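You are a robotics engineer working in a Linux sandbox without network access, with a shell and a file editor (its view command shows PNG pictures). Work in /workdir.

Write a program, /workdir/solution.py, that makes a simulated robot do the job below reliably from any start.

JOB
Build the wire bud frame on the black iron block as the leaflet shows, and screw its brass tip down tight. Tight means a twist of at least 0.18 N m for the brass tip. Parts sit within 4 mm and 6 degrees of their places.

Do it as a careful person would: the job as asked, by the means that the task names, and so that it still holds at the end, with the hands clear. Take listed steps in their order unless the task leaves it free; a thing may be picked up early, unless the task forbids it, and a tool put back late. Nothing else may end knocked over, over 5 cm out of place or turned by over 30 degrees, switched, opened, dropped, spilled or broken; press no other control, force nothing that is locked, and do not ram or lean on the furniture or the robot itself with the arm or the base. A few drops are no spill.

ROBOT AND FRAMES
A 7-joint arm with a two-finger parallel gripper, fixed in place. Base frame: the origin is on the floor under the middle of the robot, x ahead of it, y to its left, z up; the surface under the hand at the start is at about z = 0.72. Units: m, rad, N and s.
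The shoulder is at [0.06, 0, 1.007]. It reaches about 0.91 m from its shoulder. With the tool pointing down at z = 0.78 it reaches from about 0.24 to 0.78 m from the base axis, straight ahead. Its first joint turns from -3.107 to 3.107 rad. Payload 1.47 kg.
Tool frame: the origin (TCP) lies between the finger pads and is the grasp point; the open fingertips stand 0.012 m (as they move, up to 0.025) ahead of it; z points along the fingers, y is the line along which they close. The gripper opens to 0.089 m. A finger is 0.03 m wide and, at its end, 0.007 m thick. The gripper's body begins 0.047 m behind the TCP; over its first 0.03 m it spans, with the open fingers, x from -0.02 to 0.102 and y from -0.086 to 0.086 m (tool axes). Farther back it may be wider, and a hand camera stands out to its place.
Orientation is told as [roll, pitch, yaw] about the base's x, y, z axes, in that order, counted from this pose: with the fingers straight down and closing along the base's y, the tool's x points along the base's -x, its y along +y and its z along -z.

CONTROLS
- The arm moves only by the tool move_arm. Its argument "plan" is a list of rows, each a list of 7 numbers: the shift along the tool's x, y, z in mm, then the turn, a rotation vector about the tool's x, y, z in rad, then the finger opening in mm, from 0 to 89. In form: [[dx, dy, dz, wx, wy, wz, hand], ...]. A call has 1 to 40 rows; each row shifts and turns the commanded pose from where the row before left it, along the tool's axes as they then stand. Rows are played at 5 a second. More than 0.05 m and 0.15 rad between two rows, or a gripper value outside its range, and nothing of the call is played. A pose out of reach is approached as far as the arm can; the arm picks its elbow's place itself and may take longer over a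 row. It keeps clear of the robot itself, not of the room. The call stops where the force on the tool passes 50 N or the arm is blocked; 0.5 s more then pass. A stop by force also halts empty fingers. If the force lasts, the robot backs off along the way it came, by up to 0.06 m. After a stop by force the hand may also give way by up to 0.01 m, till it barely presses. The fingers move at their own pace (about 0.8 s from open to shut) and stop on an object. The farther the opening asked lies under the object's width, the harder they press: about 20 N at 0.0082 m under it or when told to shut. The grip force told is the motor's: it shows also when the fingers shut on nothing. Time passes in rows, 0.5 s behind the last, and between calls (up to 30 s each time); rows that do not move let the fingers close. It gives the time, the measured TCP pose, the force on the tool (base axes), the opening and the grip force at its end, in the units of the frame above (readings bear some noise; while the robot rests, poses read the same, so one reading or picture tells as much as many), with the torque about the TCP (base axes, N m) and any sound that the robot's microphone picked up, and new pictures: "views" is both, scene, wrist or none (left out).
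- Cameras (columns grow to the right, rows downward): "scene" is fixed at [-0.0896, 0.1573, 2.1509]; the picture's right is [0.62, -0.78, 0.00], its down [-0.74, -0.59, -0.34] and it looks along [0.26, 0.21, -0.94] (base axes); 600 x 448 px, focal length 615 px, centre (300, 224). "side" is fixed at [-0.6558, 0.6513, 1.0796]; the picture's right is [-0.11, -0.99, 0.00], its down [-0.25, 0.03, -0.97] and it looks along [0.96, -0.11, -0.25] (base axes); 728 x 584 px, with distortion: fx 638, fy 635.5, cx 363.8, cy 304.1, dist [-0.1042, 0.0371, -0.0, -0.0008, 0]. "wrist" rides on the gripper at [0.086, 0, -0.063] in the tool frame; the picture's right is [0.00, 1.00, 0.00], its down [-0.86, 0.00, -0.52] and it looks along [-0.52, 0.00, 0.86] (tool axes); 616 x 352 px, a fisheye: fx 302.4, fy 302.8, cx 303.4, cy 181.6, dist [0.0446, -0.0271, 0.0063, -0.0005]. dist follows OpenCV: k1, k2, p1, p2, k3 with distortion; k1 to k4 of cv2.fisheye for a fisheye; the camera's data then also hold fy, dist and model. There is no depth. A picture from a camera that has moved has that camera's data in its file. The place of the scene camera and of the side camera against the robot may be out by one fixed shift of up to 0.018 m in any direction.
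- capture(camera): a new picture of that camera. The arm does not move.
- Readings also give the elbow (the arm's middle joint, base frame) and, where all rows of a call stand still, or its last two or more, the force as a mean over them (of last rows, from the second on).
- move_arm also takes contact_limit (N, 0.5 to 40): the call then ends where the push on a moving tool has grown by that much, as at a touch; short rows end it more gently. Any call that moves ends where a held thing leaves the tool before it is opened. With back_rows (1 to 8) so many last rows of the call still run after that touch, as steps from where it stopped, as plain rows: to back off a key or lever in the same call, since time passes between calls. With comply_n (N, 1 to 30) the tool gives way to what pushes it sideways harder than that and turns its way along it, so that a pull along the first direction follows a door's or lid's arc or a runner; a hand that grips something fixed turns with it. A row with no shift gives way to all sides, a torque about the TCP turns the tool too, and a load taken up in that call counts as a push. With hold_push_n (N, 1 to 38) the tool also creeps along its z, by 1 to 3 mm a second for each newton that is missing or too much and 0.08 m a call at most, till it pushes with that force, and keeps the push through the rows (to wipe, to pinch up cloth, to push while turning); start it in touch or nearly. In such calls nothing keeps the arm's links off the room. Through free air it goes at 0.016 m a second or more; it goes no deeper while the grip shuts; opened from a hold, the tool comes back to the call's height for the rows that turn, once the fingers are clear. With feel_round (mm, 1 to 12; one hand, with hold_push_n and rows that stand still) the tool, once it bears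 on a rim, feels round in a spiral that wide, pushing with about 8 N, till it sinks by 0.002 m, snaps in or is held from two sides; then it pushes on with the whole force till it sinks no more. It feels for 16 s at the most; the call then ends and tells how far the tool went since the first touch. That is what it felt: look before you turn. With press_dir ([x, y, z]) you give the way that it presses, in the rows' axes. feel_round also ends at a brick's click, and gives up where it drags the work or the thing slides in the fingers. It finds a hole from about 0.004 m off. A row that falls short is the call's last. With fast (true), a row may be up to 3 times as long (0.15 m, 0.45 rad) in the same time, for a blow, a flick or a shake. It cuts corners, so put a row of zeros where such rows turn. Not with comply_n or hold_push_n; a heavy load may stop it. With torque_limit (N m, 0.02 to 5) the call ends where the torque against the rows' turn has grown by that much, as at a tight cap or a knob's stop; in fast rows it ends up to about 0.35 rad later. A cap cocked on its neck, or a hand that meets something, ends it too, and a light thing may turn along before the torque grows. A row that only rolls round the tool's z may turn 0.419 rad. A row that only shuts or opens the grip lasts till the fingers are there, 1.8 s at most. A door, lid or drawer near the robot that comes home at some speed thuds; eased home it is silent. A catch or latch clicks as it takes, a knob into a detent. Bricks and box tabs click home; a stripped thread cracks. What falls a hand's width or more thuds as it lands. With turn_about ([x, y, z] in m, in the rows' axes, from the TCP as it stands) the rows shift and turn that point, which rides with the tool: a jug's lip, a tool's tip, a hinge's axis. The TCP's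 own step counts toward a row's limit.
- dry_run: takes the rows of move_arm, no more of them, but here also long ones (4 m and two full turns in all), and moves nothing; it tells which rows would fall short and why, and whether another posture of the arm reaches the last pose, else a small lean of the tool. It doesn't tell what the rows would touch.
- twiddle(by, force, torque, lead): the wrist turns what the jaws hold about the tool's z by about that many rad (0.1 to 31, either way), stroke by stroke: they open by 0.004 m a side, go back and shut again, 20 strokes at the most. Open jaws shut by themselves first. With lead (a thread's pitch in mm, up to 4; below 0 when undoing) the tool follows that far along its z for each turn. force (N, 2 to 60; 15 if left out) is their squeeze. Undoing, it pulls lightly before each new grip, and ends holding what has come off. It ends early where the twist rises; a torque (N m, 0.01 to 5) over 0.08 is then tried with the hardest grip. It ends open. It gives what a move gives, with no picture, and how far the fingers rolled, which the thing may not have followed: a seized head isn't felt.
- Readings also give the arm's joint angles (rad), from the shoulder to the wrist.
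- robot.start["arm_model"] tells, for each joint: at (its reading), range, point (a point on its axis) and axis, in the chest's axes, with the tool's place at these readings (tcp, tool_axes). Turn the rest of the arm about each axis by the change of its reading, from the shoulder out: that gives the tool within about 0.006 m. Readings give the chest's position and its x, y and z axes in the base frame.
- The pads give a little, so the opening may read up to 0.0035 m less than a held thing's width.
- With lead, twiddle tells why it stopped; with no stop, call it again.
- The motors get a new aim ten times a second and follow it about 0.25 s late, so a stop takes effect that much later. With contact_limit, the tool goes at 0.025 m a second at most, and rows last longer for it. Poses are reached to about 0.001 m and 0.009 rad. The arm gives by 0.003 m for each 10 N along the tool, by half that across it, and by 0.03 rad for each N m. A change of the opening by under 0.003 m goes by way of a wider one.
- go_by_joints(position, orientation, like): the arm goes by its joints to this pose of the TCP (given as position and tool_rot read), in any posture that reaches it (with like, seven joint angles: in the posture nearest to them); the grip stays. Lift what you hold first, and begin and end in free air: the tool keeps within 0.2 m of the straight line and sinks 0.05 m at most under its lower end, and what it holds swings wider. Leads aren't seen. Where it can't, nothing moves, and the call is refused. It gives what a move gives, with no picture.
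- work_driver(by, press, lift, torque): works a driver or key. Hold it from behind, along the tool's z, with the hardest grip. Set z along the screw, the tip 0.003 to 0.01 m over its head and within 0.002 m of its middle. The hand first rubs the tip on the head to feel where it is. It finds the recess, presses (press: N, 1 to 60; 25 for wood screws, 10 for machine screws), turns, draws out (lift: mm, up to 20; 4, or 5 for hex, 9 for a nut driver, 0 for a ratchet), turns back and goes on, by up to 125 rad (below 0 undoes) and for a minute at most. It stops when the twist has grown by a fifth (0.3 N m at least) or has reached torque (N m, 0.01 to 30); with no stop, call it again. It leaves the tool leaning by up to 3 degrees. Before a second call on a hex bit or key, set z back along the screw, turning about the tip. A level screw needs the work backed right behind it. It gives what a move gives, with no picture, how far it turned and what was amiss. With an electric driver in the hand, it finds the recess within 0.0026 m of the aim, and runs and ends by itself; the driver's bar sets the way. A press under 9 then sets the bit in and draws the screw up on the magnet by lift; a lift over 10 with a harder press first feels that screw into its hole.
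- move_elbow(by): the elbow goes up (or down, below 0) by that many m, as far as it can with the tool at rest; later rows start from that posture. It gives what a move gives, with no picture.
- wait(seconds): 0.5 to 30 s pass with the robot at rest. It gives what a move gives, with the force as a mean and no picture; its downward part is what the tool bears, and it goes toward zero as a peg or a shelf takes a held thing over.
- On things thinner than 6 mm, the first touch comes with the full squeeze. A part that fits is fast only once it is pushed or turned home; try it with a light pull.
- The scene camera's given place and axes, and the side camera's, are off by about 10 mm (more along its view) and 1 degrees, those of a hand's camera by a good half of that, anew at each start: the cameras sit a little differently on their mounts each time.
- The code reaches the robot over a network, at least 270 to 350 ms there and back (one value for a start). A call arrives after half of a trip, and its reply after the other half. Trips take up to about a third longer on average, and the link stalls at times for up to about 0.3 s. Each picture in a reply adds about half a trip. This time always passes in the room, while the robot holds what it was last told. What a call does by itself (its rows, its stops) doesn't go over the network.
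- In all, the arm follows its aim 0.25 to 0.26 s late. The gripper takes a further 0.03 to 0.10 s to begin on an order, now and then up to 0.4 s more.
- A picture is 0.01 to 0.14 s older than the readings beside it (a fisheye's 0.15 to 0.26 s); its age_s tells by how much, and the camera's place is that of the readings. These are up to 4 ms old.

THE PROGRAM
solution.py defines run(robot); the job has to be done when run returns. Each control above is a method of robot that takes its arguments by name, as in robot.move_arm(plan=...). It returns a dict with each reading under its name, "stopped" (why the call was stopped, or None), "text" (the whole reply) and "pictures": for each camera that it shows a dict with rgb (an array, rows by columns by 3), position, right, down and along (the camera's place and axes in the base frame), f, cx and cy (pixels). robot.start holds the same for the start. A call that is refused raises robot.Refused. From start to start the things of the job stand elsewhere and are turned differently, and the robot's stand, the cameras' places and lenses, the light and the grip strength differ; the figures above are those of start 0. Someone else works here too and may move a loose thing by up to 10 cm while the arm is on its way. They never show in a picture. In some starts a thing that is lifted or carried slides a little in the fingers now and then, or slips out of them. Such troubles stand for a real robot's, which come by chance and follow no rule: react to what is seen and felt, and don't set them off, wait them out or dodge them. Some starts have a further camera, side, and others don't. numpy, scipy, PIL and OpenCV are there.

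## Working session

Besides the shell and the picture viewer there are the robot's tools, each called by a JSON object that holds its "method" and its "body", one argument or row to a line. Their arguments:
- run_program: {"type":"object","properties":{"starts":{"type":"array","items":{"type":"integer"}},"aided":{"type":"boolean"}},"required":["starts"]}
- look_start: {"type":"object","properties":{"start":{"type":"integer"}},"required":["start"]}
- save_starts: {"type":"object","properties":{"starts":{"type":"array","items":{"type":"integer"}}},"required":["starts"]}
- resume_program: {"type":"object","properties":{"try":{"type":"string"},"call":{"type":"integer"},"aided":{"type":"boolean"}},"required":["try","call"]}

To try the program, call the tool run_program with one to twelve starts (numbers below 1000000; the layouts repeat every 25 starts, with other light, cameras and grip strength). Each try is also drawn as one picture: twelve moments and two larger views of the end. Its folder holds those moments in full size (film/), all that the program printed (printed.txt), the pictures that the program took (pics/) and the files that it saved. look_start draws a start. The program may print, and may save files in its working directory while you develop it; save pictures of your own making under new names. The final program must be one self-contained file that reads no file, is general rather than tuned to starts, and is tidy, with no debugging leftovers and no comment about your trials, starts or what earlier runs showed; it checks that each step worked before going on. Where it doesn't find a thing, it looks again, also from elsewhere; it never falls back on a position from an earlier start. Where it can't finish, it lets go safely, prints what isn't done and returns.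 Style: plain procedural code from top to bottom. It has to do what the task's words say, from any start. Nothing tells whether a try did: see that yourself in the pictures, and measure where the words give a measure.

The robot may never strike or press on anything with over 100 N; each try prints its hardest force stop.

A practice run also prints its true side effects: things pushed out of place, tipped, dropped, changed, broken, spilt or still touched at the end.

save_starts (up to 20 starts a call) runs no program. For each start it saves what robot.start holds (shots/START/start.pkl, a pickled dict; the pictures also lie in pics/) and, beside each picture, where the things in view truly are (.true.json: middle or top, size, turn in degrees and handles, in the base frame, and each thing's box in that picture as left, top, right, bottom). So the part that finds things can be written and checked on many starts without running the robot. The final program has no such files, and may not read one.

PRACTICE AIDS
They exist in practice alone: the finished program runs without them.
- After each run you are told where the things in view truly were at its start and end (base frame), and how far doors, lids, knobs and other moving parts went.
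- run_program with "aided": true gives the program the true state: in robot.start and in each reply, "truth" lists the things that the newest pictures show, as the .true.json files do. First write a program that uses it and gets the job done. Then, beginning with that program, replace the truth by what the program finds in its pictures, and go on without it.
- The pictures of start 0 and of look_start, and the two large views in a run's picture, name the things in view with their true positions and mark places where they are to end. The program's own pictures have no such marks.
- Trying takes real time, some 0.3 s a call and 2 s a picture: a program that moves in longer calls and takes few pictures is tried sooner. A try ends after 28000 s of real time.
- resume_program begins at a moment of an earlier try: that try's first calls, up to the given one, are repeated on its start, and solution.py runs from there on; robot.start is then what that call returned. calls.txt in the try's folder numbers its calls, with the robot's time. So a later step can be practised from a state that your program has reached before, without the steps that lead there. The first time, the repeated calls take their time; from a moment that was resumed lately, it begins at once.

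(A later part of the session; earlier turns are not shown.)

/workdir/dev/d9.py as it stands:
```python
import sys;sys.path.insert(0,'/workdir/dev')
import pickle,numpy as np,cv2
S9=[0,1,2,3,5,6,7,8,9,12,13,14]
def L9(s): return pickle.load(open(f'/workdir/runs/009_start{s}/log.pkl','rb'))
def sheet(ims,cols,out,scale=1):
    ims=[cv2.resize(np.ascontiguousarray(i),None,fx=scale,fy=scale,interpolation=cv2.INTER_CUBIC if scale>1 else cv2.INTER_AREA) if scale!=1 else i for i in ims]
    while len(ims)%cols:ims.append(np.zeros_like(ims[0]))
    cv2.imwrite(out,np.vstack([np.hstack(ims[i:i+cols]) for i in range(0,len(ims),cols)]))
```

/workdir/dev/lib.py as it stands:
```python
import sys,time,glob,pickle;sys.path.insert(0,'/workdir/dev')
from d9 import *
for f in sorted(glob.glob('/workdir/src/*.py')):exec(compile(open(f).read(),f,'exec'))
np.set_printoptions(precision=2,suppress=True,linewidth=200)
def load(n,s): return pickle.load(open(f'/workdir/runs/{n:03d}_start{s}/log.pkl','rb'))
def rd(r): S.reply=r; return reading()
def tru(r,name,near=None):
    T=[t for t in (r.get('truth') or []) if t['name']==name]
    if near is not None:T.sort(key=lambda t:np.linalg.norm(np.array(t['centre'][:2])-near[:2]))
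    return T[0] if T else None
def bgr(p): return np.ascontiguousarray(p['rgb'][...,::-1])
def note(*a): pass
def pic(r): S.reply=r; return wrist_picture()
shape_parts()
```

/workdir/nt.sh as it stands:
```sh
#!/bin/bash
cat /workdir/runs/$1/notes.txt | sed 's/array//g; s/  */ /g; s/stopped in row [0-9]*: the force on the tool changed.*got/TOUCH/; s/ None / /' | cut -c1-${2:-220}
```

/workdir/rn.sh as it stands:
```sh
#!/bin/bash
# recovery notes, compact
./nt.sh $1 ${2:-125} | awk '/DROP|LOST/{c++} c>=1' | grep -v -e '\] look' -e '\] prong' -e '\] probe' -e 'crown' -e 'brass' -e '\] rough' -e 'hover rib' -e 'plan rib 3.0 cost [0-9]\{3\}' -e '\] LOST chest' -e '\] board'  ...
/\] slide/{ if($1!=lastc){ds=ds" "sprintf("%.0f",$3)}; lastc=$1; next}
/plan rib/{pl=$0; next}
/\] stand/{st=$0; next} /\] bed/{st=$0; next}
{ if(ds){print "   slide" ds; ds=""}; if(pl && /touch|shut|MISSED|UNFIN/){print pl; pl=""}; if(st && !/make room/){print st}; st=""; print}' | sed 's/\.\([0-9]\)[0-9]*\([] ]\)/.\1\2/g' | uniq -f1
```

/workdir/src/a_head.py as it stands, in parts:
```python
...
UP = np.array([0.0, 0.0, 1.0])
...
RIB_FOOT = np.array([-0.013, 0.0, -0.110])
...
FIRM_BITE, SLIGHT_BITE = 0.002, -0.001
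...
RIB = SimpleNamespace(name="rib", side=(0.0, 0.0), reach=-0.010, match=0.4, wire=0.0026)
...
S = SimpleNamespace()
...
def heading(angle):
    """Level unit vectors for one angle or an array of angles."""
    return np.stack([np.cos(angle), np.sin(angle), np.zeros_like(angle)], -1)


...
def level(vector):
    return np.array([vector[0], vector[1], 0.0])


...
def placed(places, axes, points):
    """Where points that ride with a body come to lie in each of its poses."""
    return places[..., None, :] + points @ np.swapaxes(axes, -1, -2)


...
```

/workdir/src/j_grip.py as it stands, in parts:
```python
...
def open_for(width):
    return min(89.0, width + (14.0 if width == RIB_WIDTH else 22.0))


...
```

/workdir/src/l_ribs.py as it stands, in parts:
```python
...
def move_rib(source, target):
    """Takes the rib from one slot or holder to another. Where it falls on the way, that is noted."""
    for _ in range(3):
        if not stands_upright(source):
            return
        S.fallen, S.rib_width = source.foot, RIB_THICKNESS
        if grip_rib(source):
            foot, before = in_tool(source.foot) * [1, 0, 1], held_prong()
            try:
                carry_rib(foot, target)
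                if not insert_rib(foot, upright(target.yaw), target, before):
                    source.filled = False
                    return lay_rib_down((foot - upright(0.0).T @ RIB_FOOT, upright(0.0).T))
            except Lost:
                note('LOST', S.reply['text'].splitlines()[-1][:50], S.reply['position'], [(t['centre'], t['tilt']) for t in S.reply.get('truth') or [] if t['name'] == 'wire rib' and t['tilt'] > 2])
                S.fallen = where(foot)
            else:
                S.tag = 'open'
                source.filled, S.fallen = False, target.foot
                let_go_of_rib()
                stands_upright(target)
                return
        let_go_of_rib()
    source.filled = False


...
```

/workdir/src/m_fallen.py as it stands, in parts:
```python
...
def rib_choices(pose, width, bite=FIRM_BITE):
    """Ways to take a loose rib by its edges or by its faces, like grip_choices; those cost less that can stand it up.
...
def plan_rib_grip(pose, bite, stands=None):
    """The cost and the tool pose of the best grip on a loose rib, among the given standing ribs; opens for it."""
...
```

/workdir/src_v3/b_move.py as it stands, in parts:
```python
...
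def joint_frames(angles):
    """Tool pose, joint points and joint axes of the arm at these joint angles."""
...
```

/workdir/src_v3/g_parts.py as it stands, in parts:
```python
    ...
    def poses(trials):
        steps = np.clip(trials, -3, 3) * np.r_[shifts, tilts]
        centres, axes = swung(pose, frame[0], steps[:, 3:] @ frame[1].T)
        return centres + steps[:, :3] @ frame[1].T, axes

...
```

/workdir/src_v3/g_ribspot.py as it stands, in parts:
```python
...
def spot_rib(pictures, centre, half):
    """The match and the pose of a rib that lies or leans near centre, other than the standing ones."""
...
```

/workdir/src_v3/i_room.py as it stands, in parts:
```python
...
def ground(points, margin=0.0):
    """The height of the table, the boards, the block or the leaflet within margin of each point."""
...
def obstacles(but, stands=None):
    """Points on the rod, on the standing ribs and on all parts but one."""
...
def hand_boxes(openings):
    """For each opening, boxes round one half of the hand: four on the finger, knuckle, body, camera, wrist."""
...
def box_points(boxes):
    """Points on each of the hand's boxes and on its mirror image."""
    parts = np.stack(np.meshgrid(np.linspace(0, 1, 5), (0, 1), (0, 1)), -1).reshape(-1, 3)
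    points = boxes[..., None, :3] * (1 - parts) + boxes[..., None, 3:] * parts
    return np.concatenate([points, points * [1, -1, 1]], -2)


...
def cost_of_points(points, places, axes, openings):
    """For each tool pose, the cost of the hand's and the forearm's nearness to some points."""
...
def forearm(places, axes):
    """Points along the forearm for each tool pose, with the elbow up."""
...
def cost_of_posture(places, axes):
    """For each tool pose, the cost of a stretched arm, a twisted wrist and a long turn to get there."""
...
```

View /tmp/a.png

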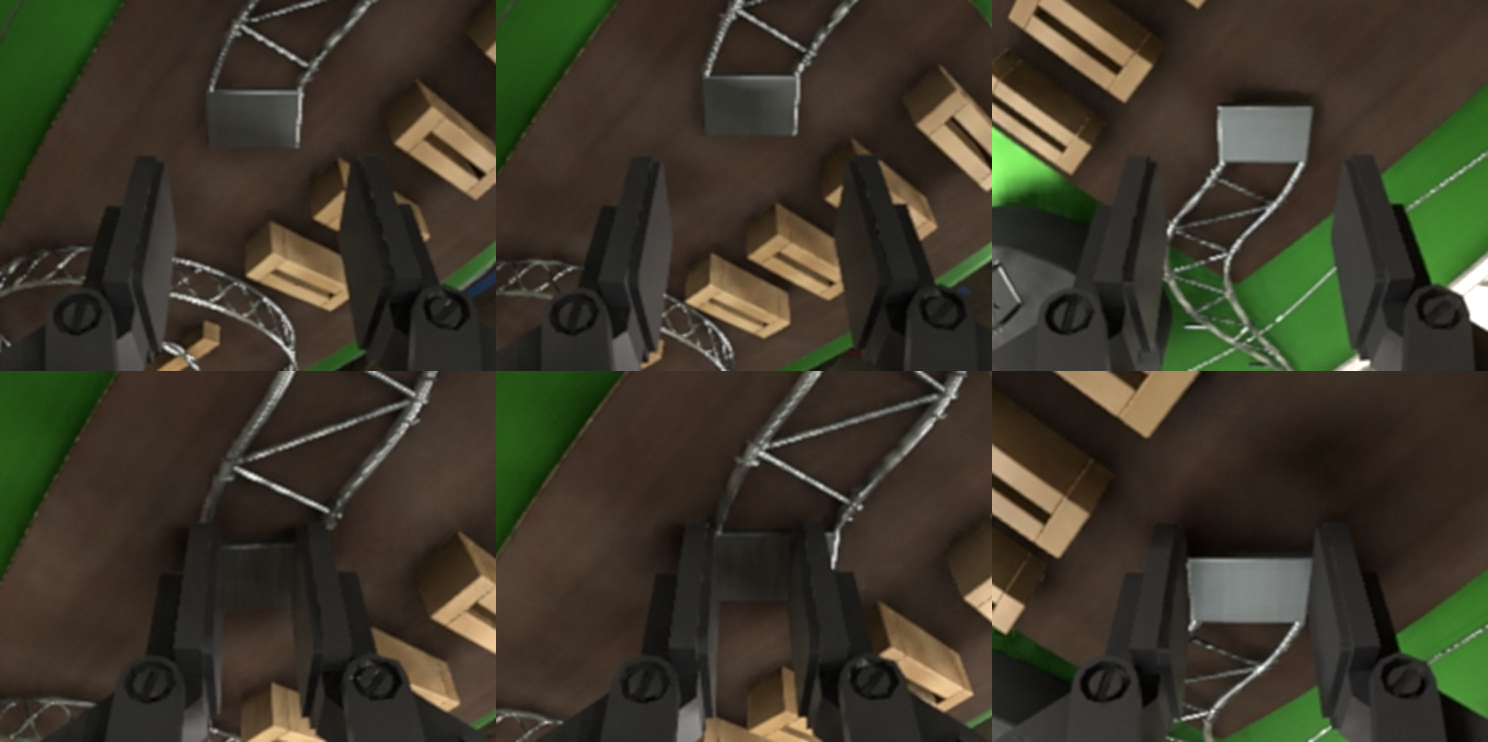

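```bash
cd /workdir && ./rn.sh 033_start171 220 | head -32 | tail -22; python3 - <<'EOF'
exec(open('dev/lib.py').read())
ims=[]
for s,k in ((169,-1),(173,-1),(171,-1),(171,-5)):
    L=load(33,s); r=[r for r in L if r['pictures'] and r['tag']=='ribstereo'][k]
    ims.append(bgr(r['pictures']['wrist']))
cv2.imwrite('/tmp/a.png',np.vstack([np.hstack(ims[:2]),np.hstack(ims[2:])]))
L=load(33,171)
for i in range(83,88): print(i,L[i]['tag'],L[i]['position'],L[i]['tool_rot'],L[i]['joint angles'],L[i]['elbow'],L[i]['stopped'])
r=L[86]; vars(S).update(r['state']); pl,ax=rd(r); print(forearm(pl[None],ax[None])[0]); print(joint_frames(r['joint angles'])[1]) if 0 else None
EOF
```

```text
[43|123] DROP 3 15 23
[70|269] ribstereo 0.5 [667.6 7.1 738.6] [ 0.3 -0.0 -0.9] [ 0. -1. 0.0]
[74|285] plan rib 31.0 cost 28.0 24.7 gap [0.3] lean 0.0 0.4 roll 1.770
[70|269] stand 4.3 [ 531.3 -100.2 725.4] [False, False, False]
[76|291] MISSED [ 9.6 -1.4 32.9] stopped in row 1: the arm was blocked (forearm on something outside); the commanded pose is now the measured one
[81|314] ribstereo 0.5 [667.4 7.2 738.8] [ 0.4 -0.0 -0.9] [-0. -1. 0.0]
[85|331] plan rib 31.0 cost 39.7 36.4 gap [0.3] lean 0.0 0.4 roll 1.768
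[81|314] stand 4.7 [ 531.3 -100.2 725.4] [False, False, False]
[87|337] MISSED [ 4.5 -2.3 43.0] stopped in row 1: the arm was blocked (forearm on something outside); the commanded pose is now the measured one
[92|360] ribstereo 0.6 [667.6 7.6 738.7] [ 0.4 -0.0 -0.9] [ 0. -1. 0.0]
[96|377] plan rib 31.0 cost 34.3 30.9 gap [0.3] lean -0.1 0.4 roll 1.571
[92|360] stand 4.7 [ 531.3 -100.2 725.4] [False, False, False]
[99|384] touch [0.3 2.0 3.4] [-0.2 -0.2 2.4]
[100|387] shut 20.4 [ 0.7 -0.1 3.8] [0.3 2.1 7.2]
[101|388] MISSED [-0.4 2.2 4.8] None
[106|411] ribstereo 0.6 [664.1 4.0 733.1] [ 0.3 0.0 -0.9] [-0.0 -0.9 -0.0]
[109|426] drag 117.1 [0. 0.0 0. ] 6
[109|426] plan rib 31.0 cost 119.3 117.8 gap [2.5] lean -0.4 0.5 roll -1.240
[109|426] UNFINISHED a rib has fallen where the hand cannot take it
83 hover [0.6515, 0.0024, 0.8831] [0.393, -0.126, -1.386] [-0.71, 0.384, 0.74, 2.061, -0.667, 0.452, -1.286] [0.195, -0.0708, 1.2654] None
84 hover [0.6515, 0.0052, 0.8046] [0.382, -0.117, -1.39] [-0.572, 0.545, 0.565, 2.042, -0.92, 0.342, -1.073] [0.2321, -0.0801, 1.2355] None
85 reach [0.6535, 0.0028, 0.7881] [0.391, -0.119, -1.389] [-0.532, 0.579, 0.508, 2.03, -0.981, 0.3, -1.021] [0.2445, -0.0798, 1.2248] None
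86 reach [0.6574, 0.0013, 0.7967] [0.419, -0.136, -1.396] [-0.511, 0.559, 0.482, 2.033, -1.009, 0.278, -0.988] [0.2401, -0.0707, 1.2331] stopped in row 1: the arm was blocked (forearm on something outside); the commanded pose is now the measured one
87 reach [0.6577, 0.0015, 1.0189] [0.419, -0.136, -1.395] [-0.864, 0.175, 0.929, 1.916, -0.314, 0.705, -1.55] [0.1451, -0.0363, 1.2927] None
[[0.48 0.01 0.99]
 [0.45 0.01 1.02]
 [0.42 0.01 1.06]
 [0.38 0.01 1.1 ]
 [0.35 0.01 1.13]
 [0.31 0.01 1.17]
 [0.28 0.01 1.21]]
```

View /tmp/a.png

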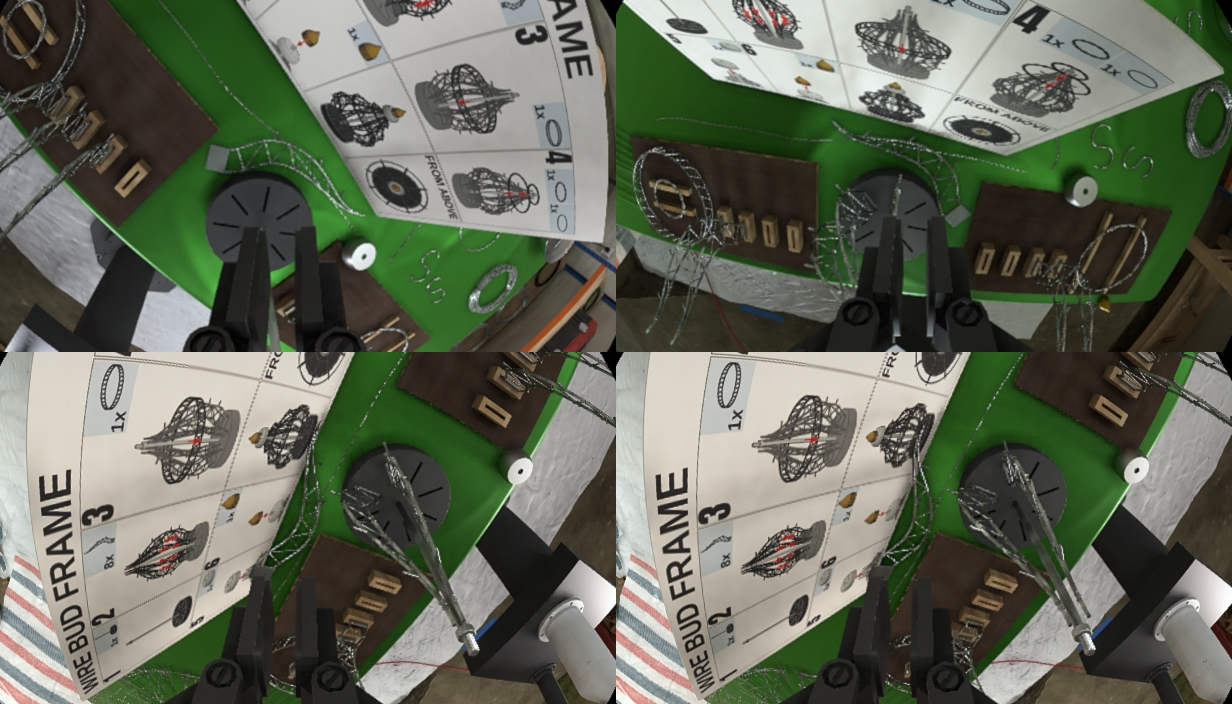

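```bash
cd /workdir && cat > dev/w10.py <<'EOF'
exec(open('dev/lib.py').read())
import os
for s in (169,173,171):
    L=load(33,s); i=max(i for i,r in enumerate(L) if r['tag']=='ribstereo' and r['pictures']); r=L[i]; vars(S).update(r['state']); S.reply=r
    t=min([t for t in r['truth'] if t['name']=='wire rib'],key=lambda t:t['centre'][2])
    fn=f'/tmp/pose{s}.pkl'
    if not os.path.exists(fn):
        P=[pic(q) for q in L[i-5:i+1] if q['pictures']]
        pickle.dump(spot_rib(P,np.array(t['centre']),.2),open(fn,'wb'))
    sc,pose=pickle.load(open(fn,'rb')); S.poses['rib']=pose; print(s,sc,pose[0]*1000,'leaflet r',(S.leaflet[0]-S.block)@heading(S.leaflet[1]))
    others = np.vstack([obstacles(RIB, []), placed(*pose, RIB.points)])
    print([plan_rib_grip(pose,b,[])[0] for b in (FIRM_BITE,SLIGHT_BITE)])
    o=np.array([open_for(31.)])
    for c in rib_choices(pose,31.,SLIGHT_BITE):
        if abs(c[2])<.01 and c[1][:,0]@pose[1][:,2]>0:
            pl,ax=(c[0]+.003*UP*0+(0.0243+0.7203-c[0][2])*UP)[None],c[1][None]
            bx=box_points(hand_boxes(o)).swapaxes(0,1)
            print(((c[0]-pose[0])@pose[1]-RIB_FOOT).round(3)*1000,'r %.0f'%(np.linalg.norm(level(c[0]-S.block))*1000),'room',np.array([(placed(pl,ax,b)[...,2]-ground(placed(pl,ax,b),0.001)).min() for b in bx]).round(3)*1000,'pts',cost_of_points(others,pl,ax,o),'post',cost_of_posture(pl,ax))
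EOF
python3 dev/w10.py
```

```text
169 0.7169181258008686 [748.35  87.65 723.51] leaflet r 0.1361590372649229
[np.float64(115.09867260019232), np.float64(112.7254572754628)]
[ 3.  1. 10.] r 105 room [-7. 10. 14. 30. 42. 42. 49. 85.] pts [0.01] post [0.62]
[ 0.  1. 10.] r 103 room [ -7. -11.  14.  30.  42.  42.  49.  85.] pts [0.] post [0.62]
[-3.  1. 10.] r 101 room [ -7. -11.  14.  30.  42.  42.  49.  85.] pts [0.75] post [0.62]
[17.  1. 51.] r 93 room [-28. -11.  14.  30.  42.  42.  39.  85.] pts [1.41] post [0.71]
[14.  1. 52.] r 90 room [-28. -11.  14.  30.  42.  42.  41.  85.] pts [1.64] post [0.7]
[11.  1. 53.] r 87 room [-28. -11.  14.  30.  42.  42.  43.  85.] pts [2.08] post [0.7]
[ 30.   1. 100.] r 100 room [-28. -11.  14.  30.  42.  42.  16.  78.] pts [142.24] post [0.58]
[ 27.   1. 100.] r 97 room [-28. -11.  14.  30.  42.  42.  21.  83.] pts [146.8] post [0.58]
[ 24.   1. 100.] r 94 room [-28. -11.  14.  30.  42.  42.  26.  85.] pts [151.3] post [0.58]
[ 27.   1. 115.] r 101 room [  2. -11.  14.  28.  28.  42.  27.  68.] pts [154.53] post [0.55]
[ 25.   1. 114.] r 98 room [-28. -11.  14.  30.  33.  42.  33.  73.] pts [159.03] post [0.55]
[ 22.   1. 113.] r 95 room [-28. -11.  14.  30.  38.  42.  38.  79.] pts [163.21] post [0.55]
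173 0.6478486672436997 [416.22 487.8  723.  ] leaflet r 0.1304398667597246
[np.float64(114.41389858367863), np.float64(112.69787493643253)]
[-3. -1. 10.] r 98 room [-28. -11.  14.  30.  42.  42.  49.  85.] pts [0.75] post [1.82]
[-0. -1. 10.] r 100 room [-28. -11.  14.  30.  42.  42.  49.  85.] pts [0.] post [1.82]
[ 3. -1. 10.] r 102 room [ -7. -11.  14.  30.  42.  42.  49.  85.] pts [0.01] post [1.83]
[11. -1. 53.] r 84 room [-28. -11.  14.  30.  42.  42.  20.  85.] pts [0.06] post [1.41]
[14. -1. 52.] r 87 room [-28. -11.  14.  30.  42.  42.  17.  85.] pts [0.] post [1.41]
[17. -1. 51.] r 90 room [-28. -11.  14.  30.  42.  42.  14.  85.] pts [0.13] post [1.41]
[ 24.  -1. 100.] r 93 room [-28. -11.  14.  29.  29.  42.  25.  68.] pts [108.88] post [1.79]
[ 27.  -1. 100.] r 96 room [-28. -11.  14.  24.  24.  42.  20.  63.] pts [105.48] post [1.79]
[ 30.  -1. 100.] r 99 room [-28. -11.  14.  19.  18.  42.  15.  57.] pts [2.93] post [1.79]
[ 22.  -1. 113.] r 94 room [-28. -11.  14.  17.  15.  42.  44.  65.] pts [126.53] post [1.75]
[ 24.  -1. 114.] r 97 room [-28. -11.  14.  11.   9.  42.  38.  59.] pts [122.99] post [1.75]
[ 27.  -1. 115.] r 100 room [-28. -11.  14.   6.   4.  42.  32.  53.] pts [119.23] post [1.75]
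171 0.5461170774312204 [664.61   3.85 733.77] leaflet r 0.12200000000000004
[np.float64(115.37819295936846), np.float64(12.711506570146602)]
[-3. -1. 10.] r 212 room [-70. -50. -17. -10.  -1.  33.  56.  75.] pts [0.27] post [2.]
[-0. -1. 10.] r 211 room [-65. -45. -12.  -5.   4.  39.  56.  75.] pts [0.] post [2.]
[ 3. -1. 10.] r 210 room [-59. -39.  -6.   1.  10.  42.  56.  75.] pts [0.81] post [2.]
[11. -1. 53.] r 169 room [-39. -17.  17.  27.  37.  42.   9.  72.] pts [1.39] post [2.13]
[14. -1. 52.] r 169 room [-35. -13.  17.  28.  37.  42.   9.  72.] pts [0.] post [2.13]
[17. -1. 51.] r 169 room [-30.  -8.  17.  28.  37.  42.   9.  72.] pts [0.02] post [2.13]
[ 24.  -1. 100.] r 126 room [-8. -3. 18. 27. 34. 44. 29. 55.] pts [106.57] post [1.92]
[ 27.  -1. 100.] r 124 room [-8. -3. 18. 27. 34. 44. 29. 55.] pts [1.97] post [1.92]
[ 30.  -1. 100.] r 123 room [-8. -3. 18. 27. 34. 44. 29. 55.] pts [0.09] post [1.92]
[ 22.  -1. 113.] r 118 room [-8.  5. 10.  5. 12. 22. 35. 57.] pts [105.44] post [1.8]
[ 24.  -1. 114.] r 116 room [-8.  5. -4.  5. 12. 22. 35. 57.] pts [1.93] post [1.79]
[ 27.  -1. 115.] r 114 room [-8.  5. -4.  5. 12. 22. 35. 57.] pts [1.05] post [1.79]
```

```bash
cd /workdir && wc -l src/*.py && cat mk.sh && cat src/a_head.py src/b_move.py
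```

```text
   201 src/a_head.py
   230 src/b_move.py
    72 src/c_cam.py
    77 src/d_block.py
    89 src/e_board.py
    27 src/f_prong.py
   184 src/g_parts.py
   105 src/g_ribspot.py
   104 src/h_survey.py
   138 src/i_room.py
   322 src/j_grip.py
   233 src/k_steps.py
   185 src/l_ribs.py
   320 src/m_fallen.py
    39 src/z_run.py
  2326 total
#!/bin/bash
cd /workdir; cat src/[a-y]_*.py "$@" dev/dbg.py > solution.py; python3 -m py_compile solution.py
"""Builds the wire bud frame on the iron block: ribs, band, hoops, crown cup and brass tip.

Lengths are in metres and angles in radians; finger openings are in millimetres.
"""
from itertools import product
from types import SimpleNamespace

import cv2
import numpy as np
from scipy import ndimage
from scipy.optimize import least_squares
from scipy.spatial import cKDTree
from scipy.spatial.transform import Rotation

UP = np.array([0.0, 0.0, 1.0])
MM = 0.001

# The robot.
TOOL_DOWN = np.diag([-1.0, 1.0, -1.0])
SHOULDER = np.array([0.06, 0.0, 1.007])
CAMERA_AT = np.array([0.0862, 0.0, -0.0628])
CAMERA_AXES = np.array([[0.0, -0.856, -0.517], [1.0, 0.0, 0.0], [0.0, -0.517, 0.856]])
FOREARM_RADIUS = 0.055

# The room that each box of the hand should have, from the fingertips to the wrist, and the cost of a collision.
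HAND_ROOM = np.array([4, 5, 8, 10, 14, 14, 16, 20]) * MM
BLOCKED = 100.0

# The block, with heights counted from its top. Its rod ends in the threaded stud.
BLOCK_RADIUS, BLOCK_HEIGHT, ROD_HEIGHT = 0.070, 0.030, 0.227
SLOT_MIDDLE, SLOT_DEPTH = 0.043, 0.024

# The two parts boards, left (1) and right (-1): half sizes and places, away from the robot and toward the block.
BOARD_HEIGHT = 0.009
BOARD_HALF = np.array([0.100, 0.190])
HOLDERS = [(-0.020, 0.158), (-0.020, 0.116), (-0.020, 0.074), (-0.020, 0.032)]
HOLDER_HALF, HOLDER_HEIGHT, RAIL_HEIGHT = (0.026, 0.012), 0.027, 0.020
RAILS = {1: [((-0.020, -0.090), (0.005, 0.052)), ((0.020, -0.090), (0.005, 0.052))],
         -1: [((0.0, -0.030), (0.086, 0.005)), ((0.0, -0.110), (0.086, 0.005))]}
FREE_SPOTS = [(1, 0.055, 0.100), (1, 0.055, 0.020), (1, -0.065, 0.090), (-1, 0.055, 0.100), (-1, 0.055, 0.030),
              (-1, -0.065, 0.090), (-1, 0.0, -0.070)]

# A loose rib is laid flat beside the holders, or propped on two of them: that point of it on their edge, at that slope.
RIB_BEDS = [(outward, inward) for outward in (0.06, 0.145) for inward in (0.06, -0.02)]
RIB_PROPS = [(0.006, 0.137), (0.006, 0.095), (0.006, 0.053)]
RIB_PROPPED_AT, RIB_PROPPED_SLOPE = np.array([0.0194, 0.0, 0.061]), 0.157

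# The leaflet leans behind the block: half its width, its depth, its height and its slope.
LEAFLET_HALF, LEAFLET_DEPTH, LEAFLET_HEIGHT, LEAFLET_SLOPE = 0.210, 0.193, 0.265, 2.0

# A rib's wires in millimetres, outward and upward from the middle of its foot's lower edge.
RIB_WIRES = [
    [(15, 24), (18.5, 33), (28.5, 48), (37, 63), (41.5, 76), (42, 94), (38.5, 112), (32, 128), (23, 144), (11.5, 158),
     (-1.5, 174), (-10.5, 186), (-19, 198), (-25.5, 212), (-26.5, 233)],
    [(-15, 24), (-12, 37), (-5, 48.5), (4, 63), (12.5, 78), (14.5, 94), (13, 110), (9, 125), (3.5, 139), (-9, 166),
     (-19, 186), (-25, 200), (-27, 214)],
    [(18, 33), (-5, 48.5), (37, 63), (12.5, 78), (42, 94), (13, 110), (32, 128), (3.5, 139), (12, 157), (-9, 166)],
    [(42, 74.5), (55, 74.5)], [(26, 140.5), (38, 140.5)], [(-10, 186), (3, 186)]]
RIB_FOOT = np.array([-0.013, 0.0, -0.110])
RIB_GRIP, RIB_PRONG, RIB_HEIGHT = (0.009, 0.169), (0.054, 0.075), 0.234

# Where a fallen rib can be taken: outward and upward in millimetres, the slant of its edges if they run side by side.
RIB_HOLDS = [(0, 10, 0.0), (14, 52, 0.52), (26.8, 100, -0.05), (24.5, 114, -0.2), (15, 140, None),
             (2, 162, None), (-13, 185, None)]
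RIB_THICKNESS, RIB_WIDTH = 3.0, 31.0

# How far the fingers reach past its round wires: enough to lift it, or only enough to drag it.
FIRM_BITE, SLIGHT_BITE = 0.002, -0.001

# The parts. Heights count from a part's middle, and seat is that middle's height over the block's top.
# The pads bear on a part between the heights of side, where it is width millimetres thick, and end at reach.
RIB = SimpleNamespace(name="rib", side=(0.0, 0.0), reach=-0.010, match=0.4, wire=0.0026)
BAND = SimpleNamespace(name="woven band", radius=0.0905, half=0.0115, seat=0.0635, side=(0.002, 0.010), reach=-0.004,
                       match=0.5, width=4.0, wire=0.0032, wires=(-0.010, 0.010), home=(1, 0.0, -0.090))
LARGE_HOOP = SimpleNamespace(name="large hoop", radius=0.0725, half=0.0035, seat=0.121, side=(0.0, 0.0), reach=-0.008,
                             match=0.6, width=6.5, wire=0.005, wires=(0.0,), home=(-1, 0.0, -0.070))
SMALL_HOOP = SimpleNamespace(name="small hoop", radius=0.036, half=0.0035, seat=0.166, side=(0.0, 0.0), reach=-0.010,
                             match=0.6, width=77.0, wire=0.005, wires=(0.0,), home=(1, 0.0, -0.090))
CUP = SimpleNamespace(name="crown cup", radius=0.025, half=0.011, seat=0.205, side=(-0.006, 0.004), reach=-0.008,
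                      match=0.62, width=50.0, profile=np.array([(-11, 25), (4, 25), (11, 21)]) * MM)
TIP = SimpleNamespace(name="brass tip", radius=0.013, half=0.018, seat=0.234, side=(-0.014, -0.005), reach=-0.015,
                      match=0.5, width=26.0, profile=np.array([(-18, 13), (-4.5, 13), (0, 11.2), (8, 5.8), (18, 1.3)]) * MM)
RINGS = (BAND, LARGE_HOOP, SMALL_HOOP)
PARTS = (*RINGS, CUP, TIP)

# The tip lies on its knurl or on its cone: the tilt of its axis and the height of its middle.
TIP_ON_ITS_SIDE = [(np.pi / 2, 0.013), (1.885, 0.011)]

THREAD_PITCH, TWIST = 1.25, 0.27

# Places to look at when a part is sought: from the block, away from the robot and to the left, and the camera's side.
TABLE_SWEEP = [(0.05, -0.3, 0.0), (-0.1, -0.25, 0.0), (-0.03, -0.5, -1.0), (-0.1, -0.05, 2.3), (0.12, -0.15, -1.5),
               (0.0, 0.3, 0.0), (-0.1, 0.15, -2.3), (0.12, 0.15, 1.5), (-0.03, 0.5, 1.0), (0.0, -0.35, 2.0)]

# Offsets in millimetres at which a rib's foot is tried on its slot: along and across it.
SLOT_PROBES = ([(0, 0), (0, 0), (-2.5, 0), (2.5, 0), (-5, 0), (5, 0), (0, 1.5), (0, -1.5), (-7.5, 0), (7.5, 0)]
               + [(along, across) for along in (-2.5, 2.5, -5, 5) for across in (1.5, -1.5)]
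               + [(-10, 0), (10, 0), (-12.5, 0), (12.5, 0), (0, 3), (0, -3)])

# A rib that is held by its edges is slid over its slot instead: the twists that are tried, and the side to start from.
SLOT_SLIDES = [(0.0, 1), (0.06, -1), (-0.06, 1), (0.0, -1)]

# Offsets in millimetres at which a part is tried on the stud: along and across the fingers' closing line.
STUD_PROBES = [(0, 0), (0, 1.4), (0, -1.4), (1.2, 0), (-1.2, 0), (0, 0), (0, 2.8), (0, -2.8),
               (1.2, 1.4), (-1.2, 1.4), (1.2, -1.4), (-1.2, -1.4), (0, 0), (0, 4.2), (0, -4.2), (0, 0)]

S = SimpleNamespace()


class Unfinished(Exception):
    """A step that cannot be completed."""


# ---------------------------------------------------------------- geometry

def turn(vector):
    return Rotation.from_rotvec(vector).as_matrix()


def turn_of(matrix):
    return Rotation.from_matrix(matrix).as_rotvec()


def wrap(angle, period=2 * np.pi):
    return (angle + period / 2) % period - period / 2


def heading(angle):
    """Level unit vectors for one angle or an array of angles."""
    return np.stack([np.cos(angle), np.sin(angle), np.zeros_like(angle)], -1)


def angle_of(vector):
    return float(np.arctan2(vector[1], vector[0]))


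def bearing(point):
    """Direction of a point as seen from the shoulder."""
    return angle_of(point - SHOULDER)


def unit(vector):
    return vector / (np.linalg.norm(vector, axis=-1, keepdims=True) + 1e-12)


def angle_between(one, other):
    return float(np.arccos(np.clip(one @ other, -1, 1)))


def level(vector):
    return np.array([vector[0], vector[1], 0.0])


def at_height(point, z):
    return np.array([point[0], point[1], z])


def upright(yaw):
    """Tool axes with the fingers straight down and the camera on the side that yaw points to."""
    return turn(UP * (yaw + np.pi)) @ TOOL_DOWN


def placed(places, axes, points):
    """Where points that ride with a body come to lie in each of its poses."""
    return places[..., None, :] + points @ np.swapaxes(axes, -1, -2)


def axes_about(axis):
    """Axes whose third is the given one, and whose first is level."""
    first = unit(np.cross(UP, axis)) if abs(axis[2]) < 0.99999 else heading(0.0)
    return np.stack([first, np.cross(axis, first), axis], 1)


def along_wires(wires, step):
    """Evenly spread points on some polylines, and the direction of the line at each."""
    points, directions = [], []
    for wire in wires:
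        for start, end in zip(wire, wire[1:]):
            count = max(1, round(np.linalg.norm(end - start) / step))
            points += [start + (end - start) * (k + 0.5) / count for k in range(count)]
            directions += [unit(end - start)] * count
    return np.array(points), np.array(directions)


def swung(pose, pivot, rotation):
    """A pose turned about a pivot by a rotation vector."""
    return pivot + turn(rotation) @ (pose[0] - pivot), turn(rotation) @ pose[1]


def circle(radius, height, count):
    return radius * heading(np.linspace(0, 2 * np.pi, count + 1)) + height * UP


def shape_parts():
    """Gives each part its points in its own axes; those of wire parts come with the wire's direction."""
    wires = [np.insert(np.array(wire) * MM, 1, 0.0, axis=1) + RIB_FOOT for wire in RIB_WIRES]
    RIB.points, RIB.directions = along_wires(wires, 0.007)
    for ring in RINGS:
        ring.points, ring.directions = along_wires([circle(ring.radius, height, 72) for height in ring.wires], 1.0)
    for solid in (CUP, TIP):
        solid.points = np.vstack([circle(radius, height, 16) for height, radius in solid.profile])

# ---------------------------------------------------------------- moving

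def reading():
    """The measured place and axes of the tool."""
    axes = Rotation.from_euler("xyz", S.reply["tool_rot"]).as_matrix() @ TOOL_DOWN
    return np.array(S.reply["position"], float), axes


def stretch(place, axes):
    """Distance from the shoulder to the wrist; the arm is straight at 0.649."""
    arm = place - SHOULDER
    axial = (arm * axes[..., 2]).sum(-1)
    return np.hypot(np.linalg.norm(np.cross(arm, axes[..., 2]), axis=-1) - 0.076, axial - 0.247)


def leaned(place, axes, angle):
    """The axes turned, by one angle or several, so that the fingers point away from the robot."""
    return turn(np.multiply.outer(angle, heading(bearing(place) - np.pi / 2))) @ axes


def holding(point, place, axes, limit=0.632):
    """The tool pose that puts a point of the tool at a place, leaning no more than the reach asks."""
    leaning = leaned(place, axes, np.arange(0.0, 1.3, 0.01))
    places = place - leaning @ point
    least = np.maximum(stretch(places, leaning), limit).argmin()
    return places[least], leaning[least]


def within_reach(place, axes, limit=0.632):
    return holding(np.zeros(3), place, axes, limit)


def lean_and_roll(place, axes):
    """Splits tool axes into a lean from the vertical and the wrist's roll from its middle."""
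    pivot = np.cross(-UP, axes[:, 2])
    lean = pivot / max(np.linalg.norm(pivot), 1e-9) * np.arccos(np.clip(-axes[2, 2], -1, 1))
    return lean, wrap(angle_of(turn(-lean) @ axes[:, 0]) - bearing(place))


def line(start, end, step=0.045, swing=0.14):
    """Poses along a straight line, turning the shortest way."""
    rotation = turn_of(start[1].T @ end[1])
    count = max(1, int(np.ceil(max(np.linalg.norm(end[0] - start[0]) / step, np.linalg.norm(rotation) / swing))))
    return [(start[0] + (end[0] - start[0]) * k / count, start[1] @ turn(rotation * k / count))
            for k in range(1, count + 1)]


def arc(start, end):
    """Poses along a curve round the robot that keeps the wrist's roll within its range."""
    def numbers(pose):
        lean, roll = lean_and_roll(*pose)
        return np.r_[np.linalg.norm(level(pose[0] - SHOULDER)), bearing(pose[0]), pose[0][2], roll, lean]

    def pose_of(x):
        place = at_height(SHOULDER + x[0] * heading(x[1]), x[2])
        return within_reach(place, turn(x[4:]) @ upright(x[1] + x[3]), limit)

    limit = max(0.63, stretch(*start), stretch(*end)) + 0.002
    first, last = numbers(start), numbers(end)
    way = np.hypot(max(first[0], last[0]) * (last[1] - first[1]), np.linalg.norm((last - first)[[0, 2]]))
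    swing = np.hypot(last[1] + last[3] - first[1] - first[3], np.linalg.norm(last[4:] - first[4:]))
    count = max(1, int(np.ceil(max(way / 0.044, swing / 0.135))))
    poses = [start]
    for k in range(1, count + 1):
        poses += line(poses[-1], end if k == count else pose_of(first + (last - first) * k / count), 0.049, 0.148)
    return poses[1:]


def play(poses, still=0, views="none", **options):
    """Sends the tool through the poses and keeps track of its commanded pose. True if nothing stopped it."""
    poses = [step for pair in zip([S.pose, *poses], poses) for step in line(*pair, 0.0495, 0.149)]
    poses += [poses[-1] if poses else S.pose] * still
    while poses:
        batch, poses = poses[:40], poses[40:]
        trail = [S.pose] + batch
        plan = [[*(a[1].T @ (b[0] - a[0]) / MM), *turn_of(a[1].T @ b[1]), S.opening] for a, b in zip(trail, batch)]
        S.reply = S.robot.move_arm(plan=np.array(plan, float).tolist(), views="none" if poses else views, **options)
        S.pose = batch[-1]
        place, axes = reading()
        if S.reply["stopped"]:
            steps = [pose for a, b in zip(trail, batch) for pose in line(a, b, 0.3 * MM, 0.003)]
            S.pose = min(steps, key=lambda pose: np.linalg.norm(pose[0] - place)
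                         + 0.1 * np.linalg.norm(turn_of(pose[1].T @ axes)))
        fell_short = "out of reach" in S.reply["text"]
        if fell_short or "now the measured one" in S.reply["text"] or np.linalg.norm(S.pose[0] - place) > 0.008:
            S.pose = (place, axes)
        if fell_short or S.reply["stopped"]:
            return False
    if still >= 2:
        S.pose = (reading()[0], S.pose[1])
    return True


def move(place, axes=None, step=0.045, **options):
    """A straight move of the tool."""
    return play(line(S.pose, (place, S.pose[1] if axes is None else axes), step), **options)


def fingers(opening, still=2, **options):
    S.opening = opening
    play([], still, **options)


def joint_frames(angles):
    """Tool pose, joint points and joint axes of the arm at these joint angles."""
    model = S.robot.start["arm_model"]
    chest = np.array(S.robot.start["chest position"])
    rotation, shift, points, axes = np.eye(3), np.zeros(3), [], []
    for axis, point, angle, rest in zip(model["axis"], model["point"], angles, model["at"]):
        axis, point = unit(np.array(axis)), chest + point
        points.append(rotation @ point + shift)
        axes.append(rotation @ axis)
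        step = turn(axis * (angle - rest))
        shift, rotation = shift + rotation @ (point - step @ point), rotation @ step
    tool = rotation @ (chest + model["tcp"]) + shift, rotation @ np.array(model["tool_axes"]).T
    return tool, np.array(points), np.array(axes)


def plain_posture(place, axes):
    """Joint angles for a pose with the elbow up."""
    angles = np.array([bearing(place), 0, 0, 1.8, 0, 1.2, -lean_and_roll(place, axes)[1]])
    for _ in range(40):
        tool, points, joints = joint_frames(angles)
        jacobian = np.vstack([np.cross(joints, tool[0] - points).T, 0.3 * joints.T])
        jacobian[:, 2] = 0
        miss = np.r_[place - tool[0], 0.3 * turn_of(axes @ tool[1].T)]
        change = jacobian.T @ np.linalg.solve(jacobian @ jacobian.T + 1e-4 * np.eye(6), miss)
        angles += change / max(1.0, np.abs(change).max() / 0.3)
    return angles


def go_by_joints(place, axes):
    """Goes to a pose high over the table and takes up the plain posture there."""
    angles = Rotation.from_matrix(axes @ TOOL_DOWN).as_euler("xyz")
    try:
        S.reply = S.robot.go_by_joints(position=place.tolist(), orientation=angles.tolist(),
                                       like=plain_posture(place, axes).tolist())
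    except S.robot.Refused:
        return play(arc(S.pose, (place, axes)))
    S.pose = reading() if S.reply["stopped"] else (place, axes)
    return not S.reply["stopped"]


def elbow_up():
    """Brings the elbow back over the arm's line, so that the forearm stays high."""
    if abs(S.reply["joint angles"][2]) > 0.35:
        S.reply = S.robot.move_elbow(by=0.3)


def viewpoint(target, distance, yaw, slant=0.3, floor=0.0):
    """A tool pose that shows the target from that distance, with the camera on the yaw side.

    slant is the angle between the line of sight and the fingers; floor is the lowest height of the tool.
    """
    for angle in np.arange(0.0, 1.3, 0.03):
        axes = leaned(target, upright(yaw), angle)
        sight = axes @ np.array([-np.sin(slant), 0, np.cos(slant)])
        place = target - sight * distance - axes @ CAMERA_AT
        place = place - sight * max(0.0, floor - place[2]) / max(-sight[2], 0.3)
        if stretch(place, axes) < 0.625:
            break
    return place, axes


def look_from(pose):
    """Goes there, comes to rest and takes a picture with the hand's camera."""
    play(arc(S.pose, pose), still=3, views="wrist")
    return wrist_picture()


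def carry(point, places, axes, start=None, limit=0.632):
    """Poses that take a point of the tool along straight lines through the places."""
    poses = [start or S.pose]
    for place in places:
        here = poses[-1][0] + poses[-1][1] @ point
        for waypoint, _ in line((here, axes), (place, axes), 0.04):
            poses += line(poses[-1], holding(point, waypoint, axes, limit), 0.049)
    return poses[1:]


def where(point):
    """Measured place of a point that rides with the tool."""
    place, axes = reading()
    return place + axes @ point


def in_tool(place):
    """A place in the tool's measured axes."""
    origin, axes = reading()
    return axes.T @ (place - origin)


def aim(point, target, loose=None):
    """Brings a point of the tool over the target, as finely as the arm's millimetre steps allow.

    A miss in the direction loose counts for less.
    """
    weights = np.eye(3) if loose is None else np.eye(3) - 0.6 * np.outer(loose, loose)
    steps = patch(np.zeros(3), 0.0, span(MM, MM), span(MM, MM)).reshape(-1, 3)
    for _ in range(4):
        miss = level(target - where(point))
        options = np.round(miss / MM) * MM + steps
        costs = np.linalg.norm((miss - options) @ weights, axis=1)
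        if np.linalg.norm(miss @ weights) < max(0.5 * MM, costs.min() + 0.15 * MM):
            break
        if not move(S.pose[0] + options[costs.argmin()], still=1):
            break


def clear_height():
    """A height of the tool at which the fingers pass over everything."""
    return max([S.block[2] + 0.268] + [centre[2] + 0.06 for centre, _ in S.poses.values()])


def rise():
    """Straight up to the clear height; a move that is cut short is taken up again."""
    for _ in range(3):
        if S.pose[0][2] < clear_height() - MM:
            play(carry(np.zeros(3), [at_height(S.pose[0], clear_height())], S.pose[1], limit=0.64))


def gap():
    """The measured opening of the fingers in millimetres."""
    return S.reply["finger_gap"] / MM


def touch_down(distance, force=2.0):
    """Lowers the tool slowly until it meets something. True if it did."""
    return not move(S.pose[0] - distance * UP, step=MM, contact_limit=force)
```

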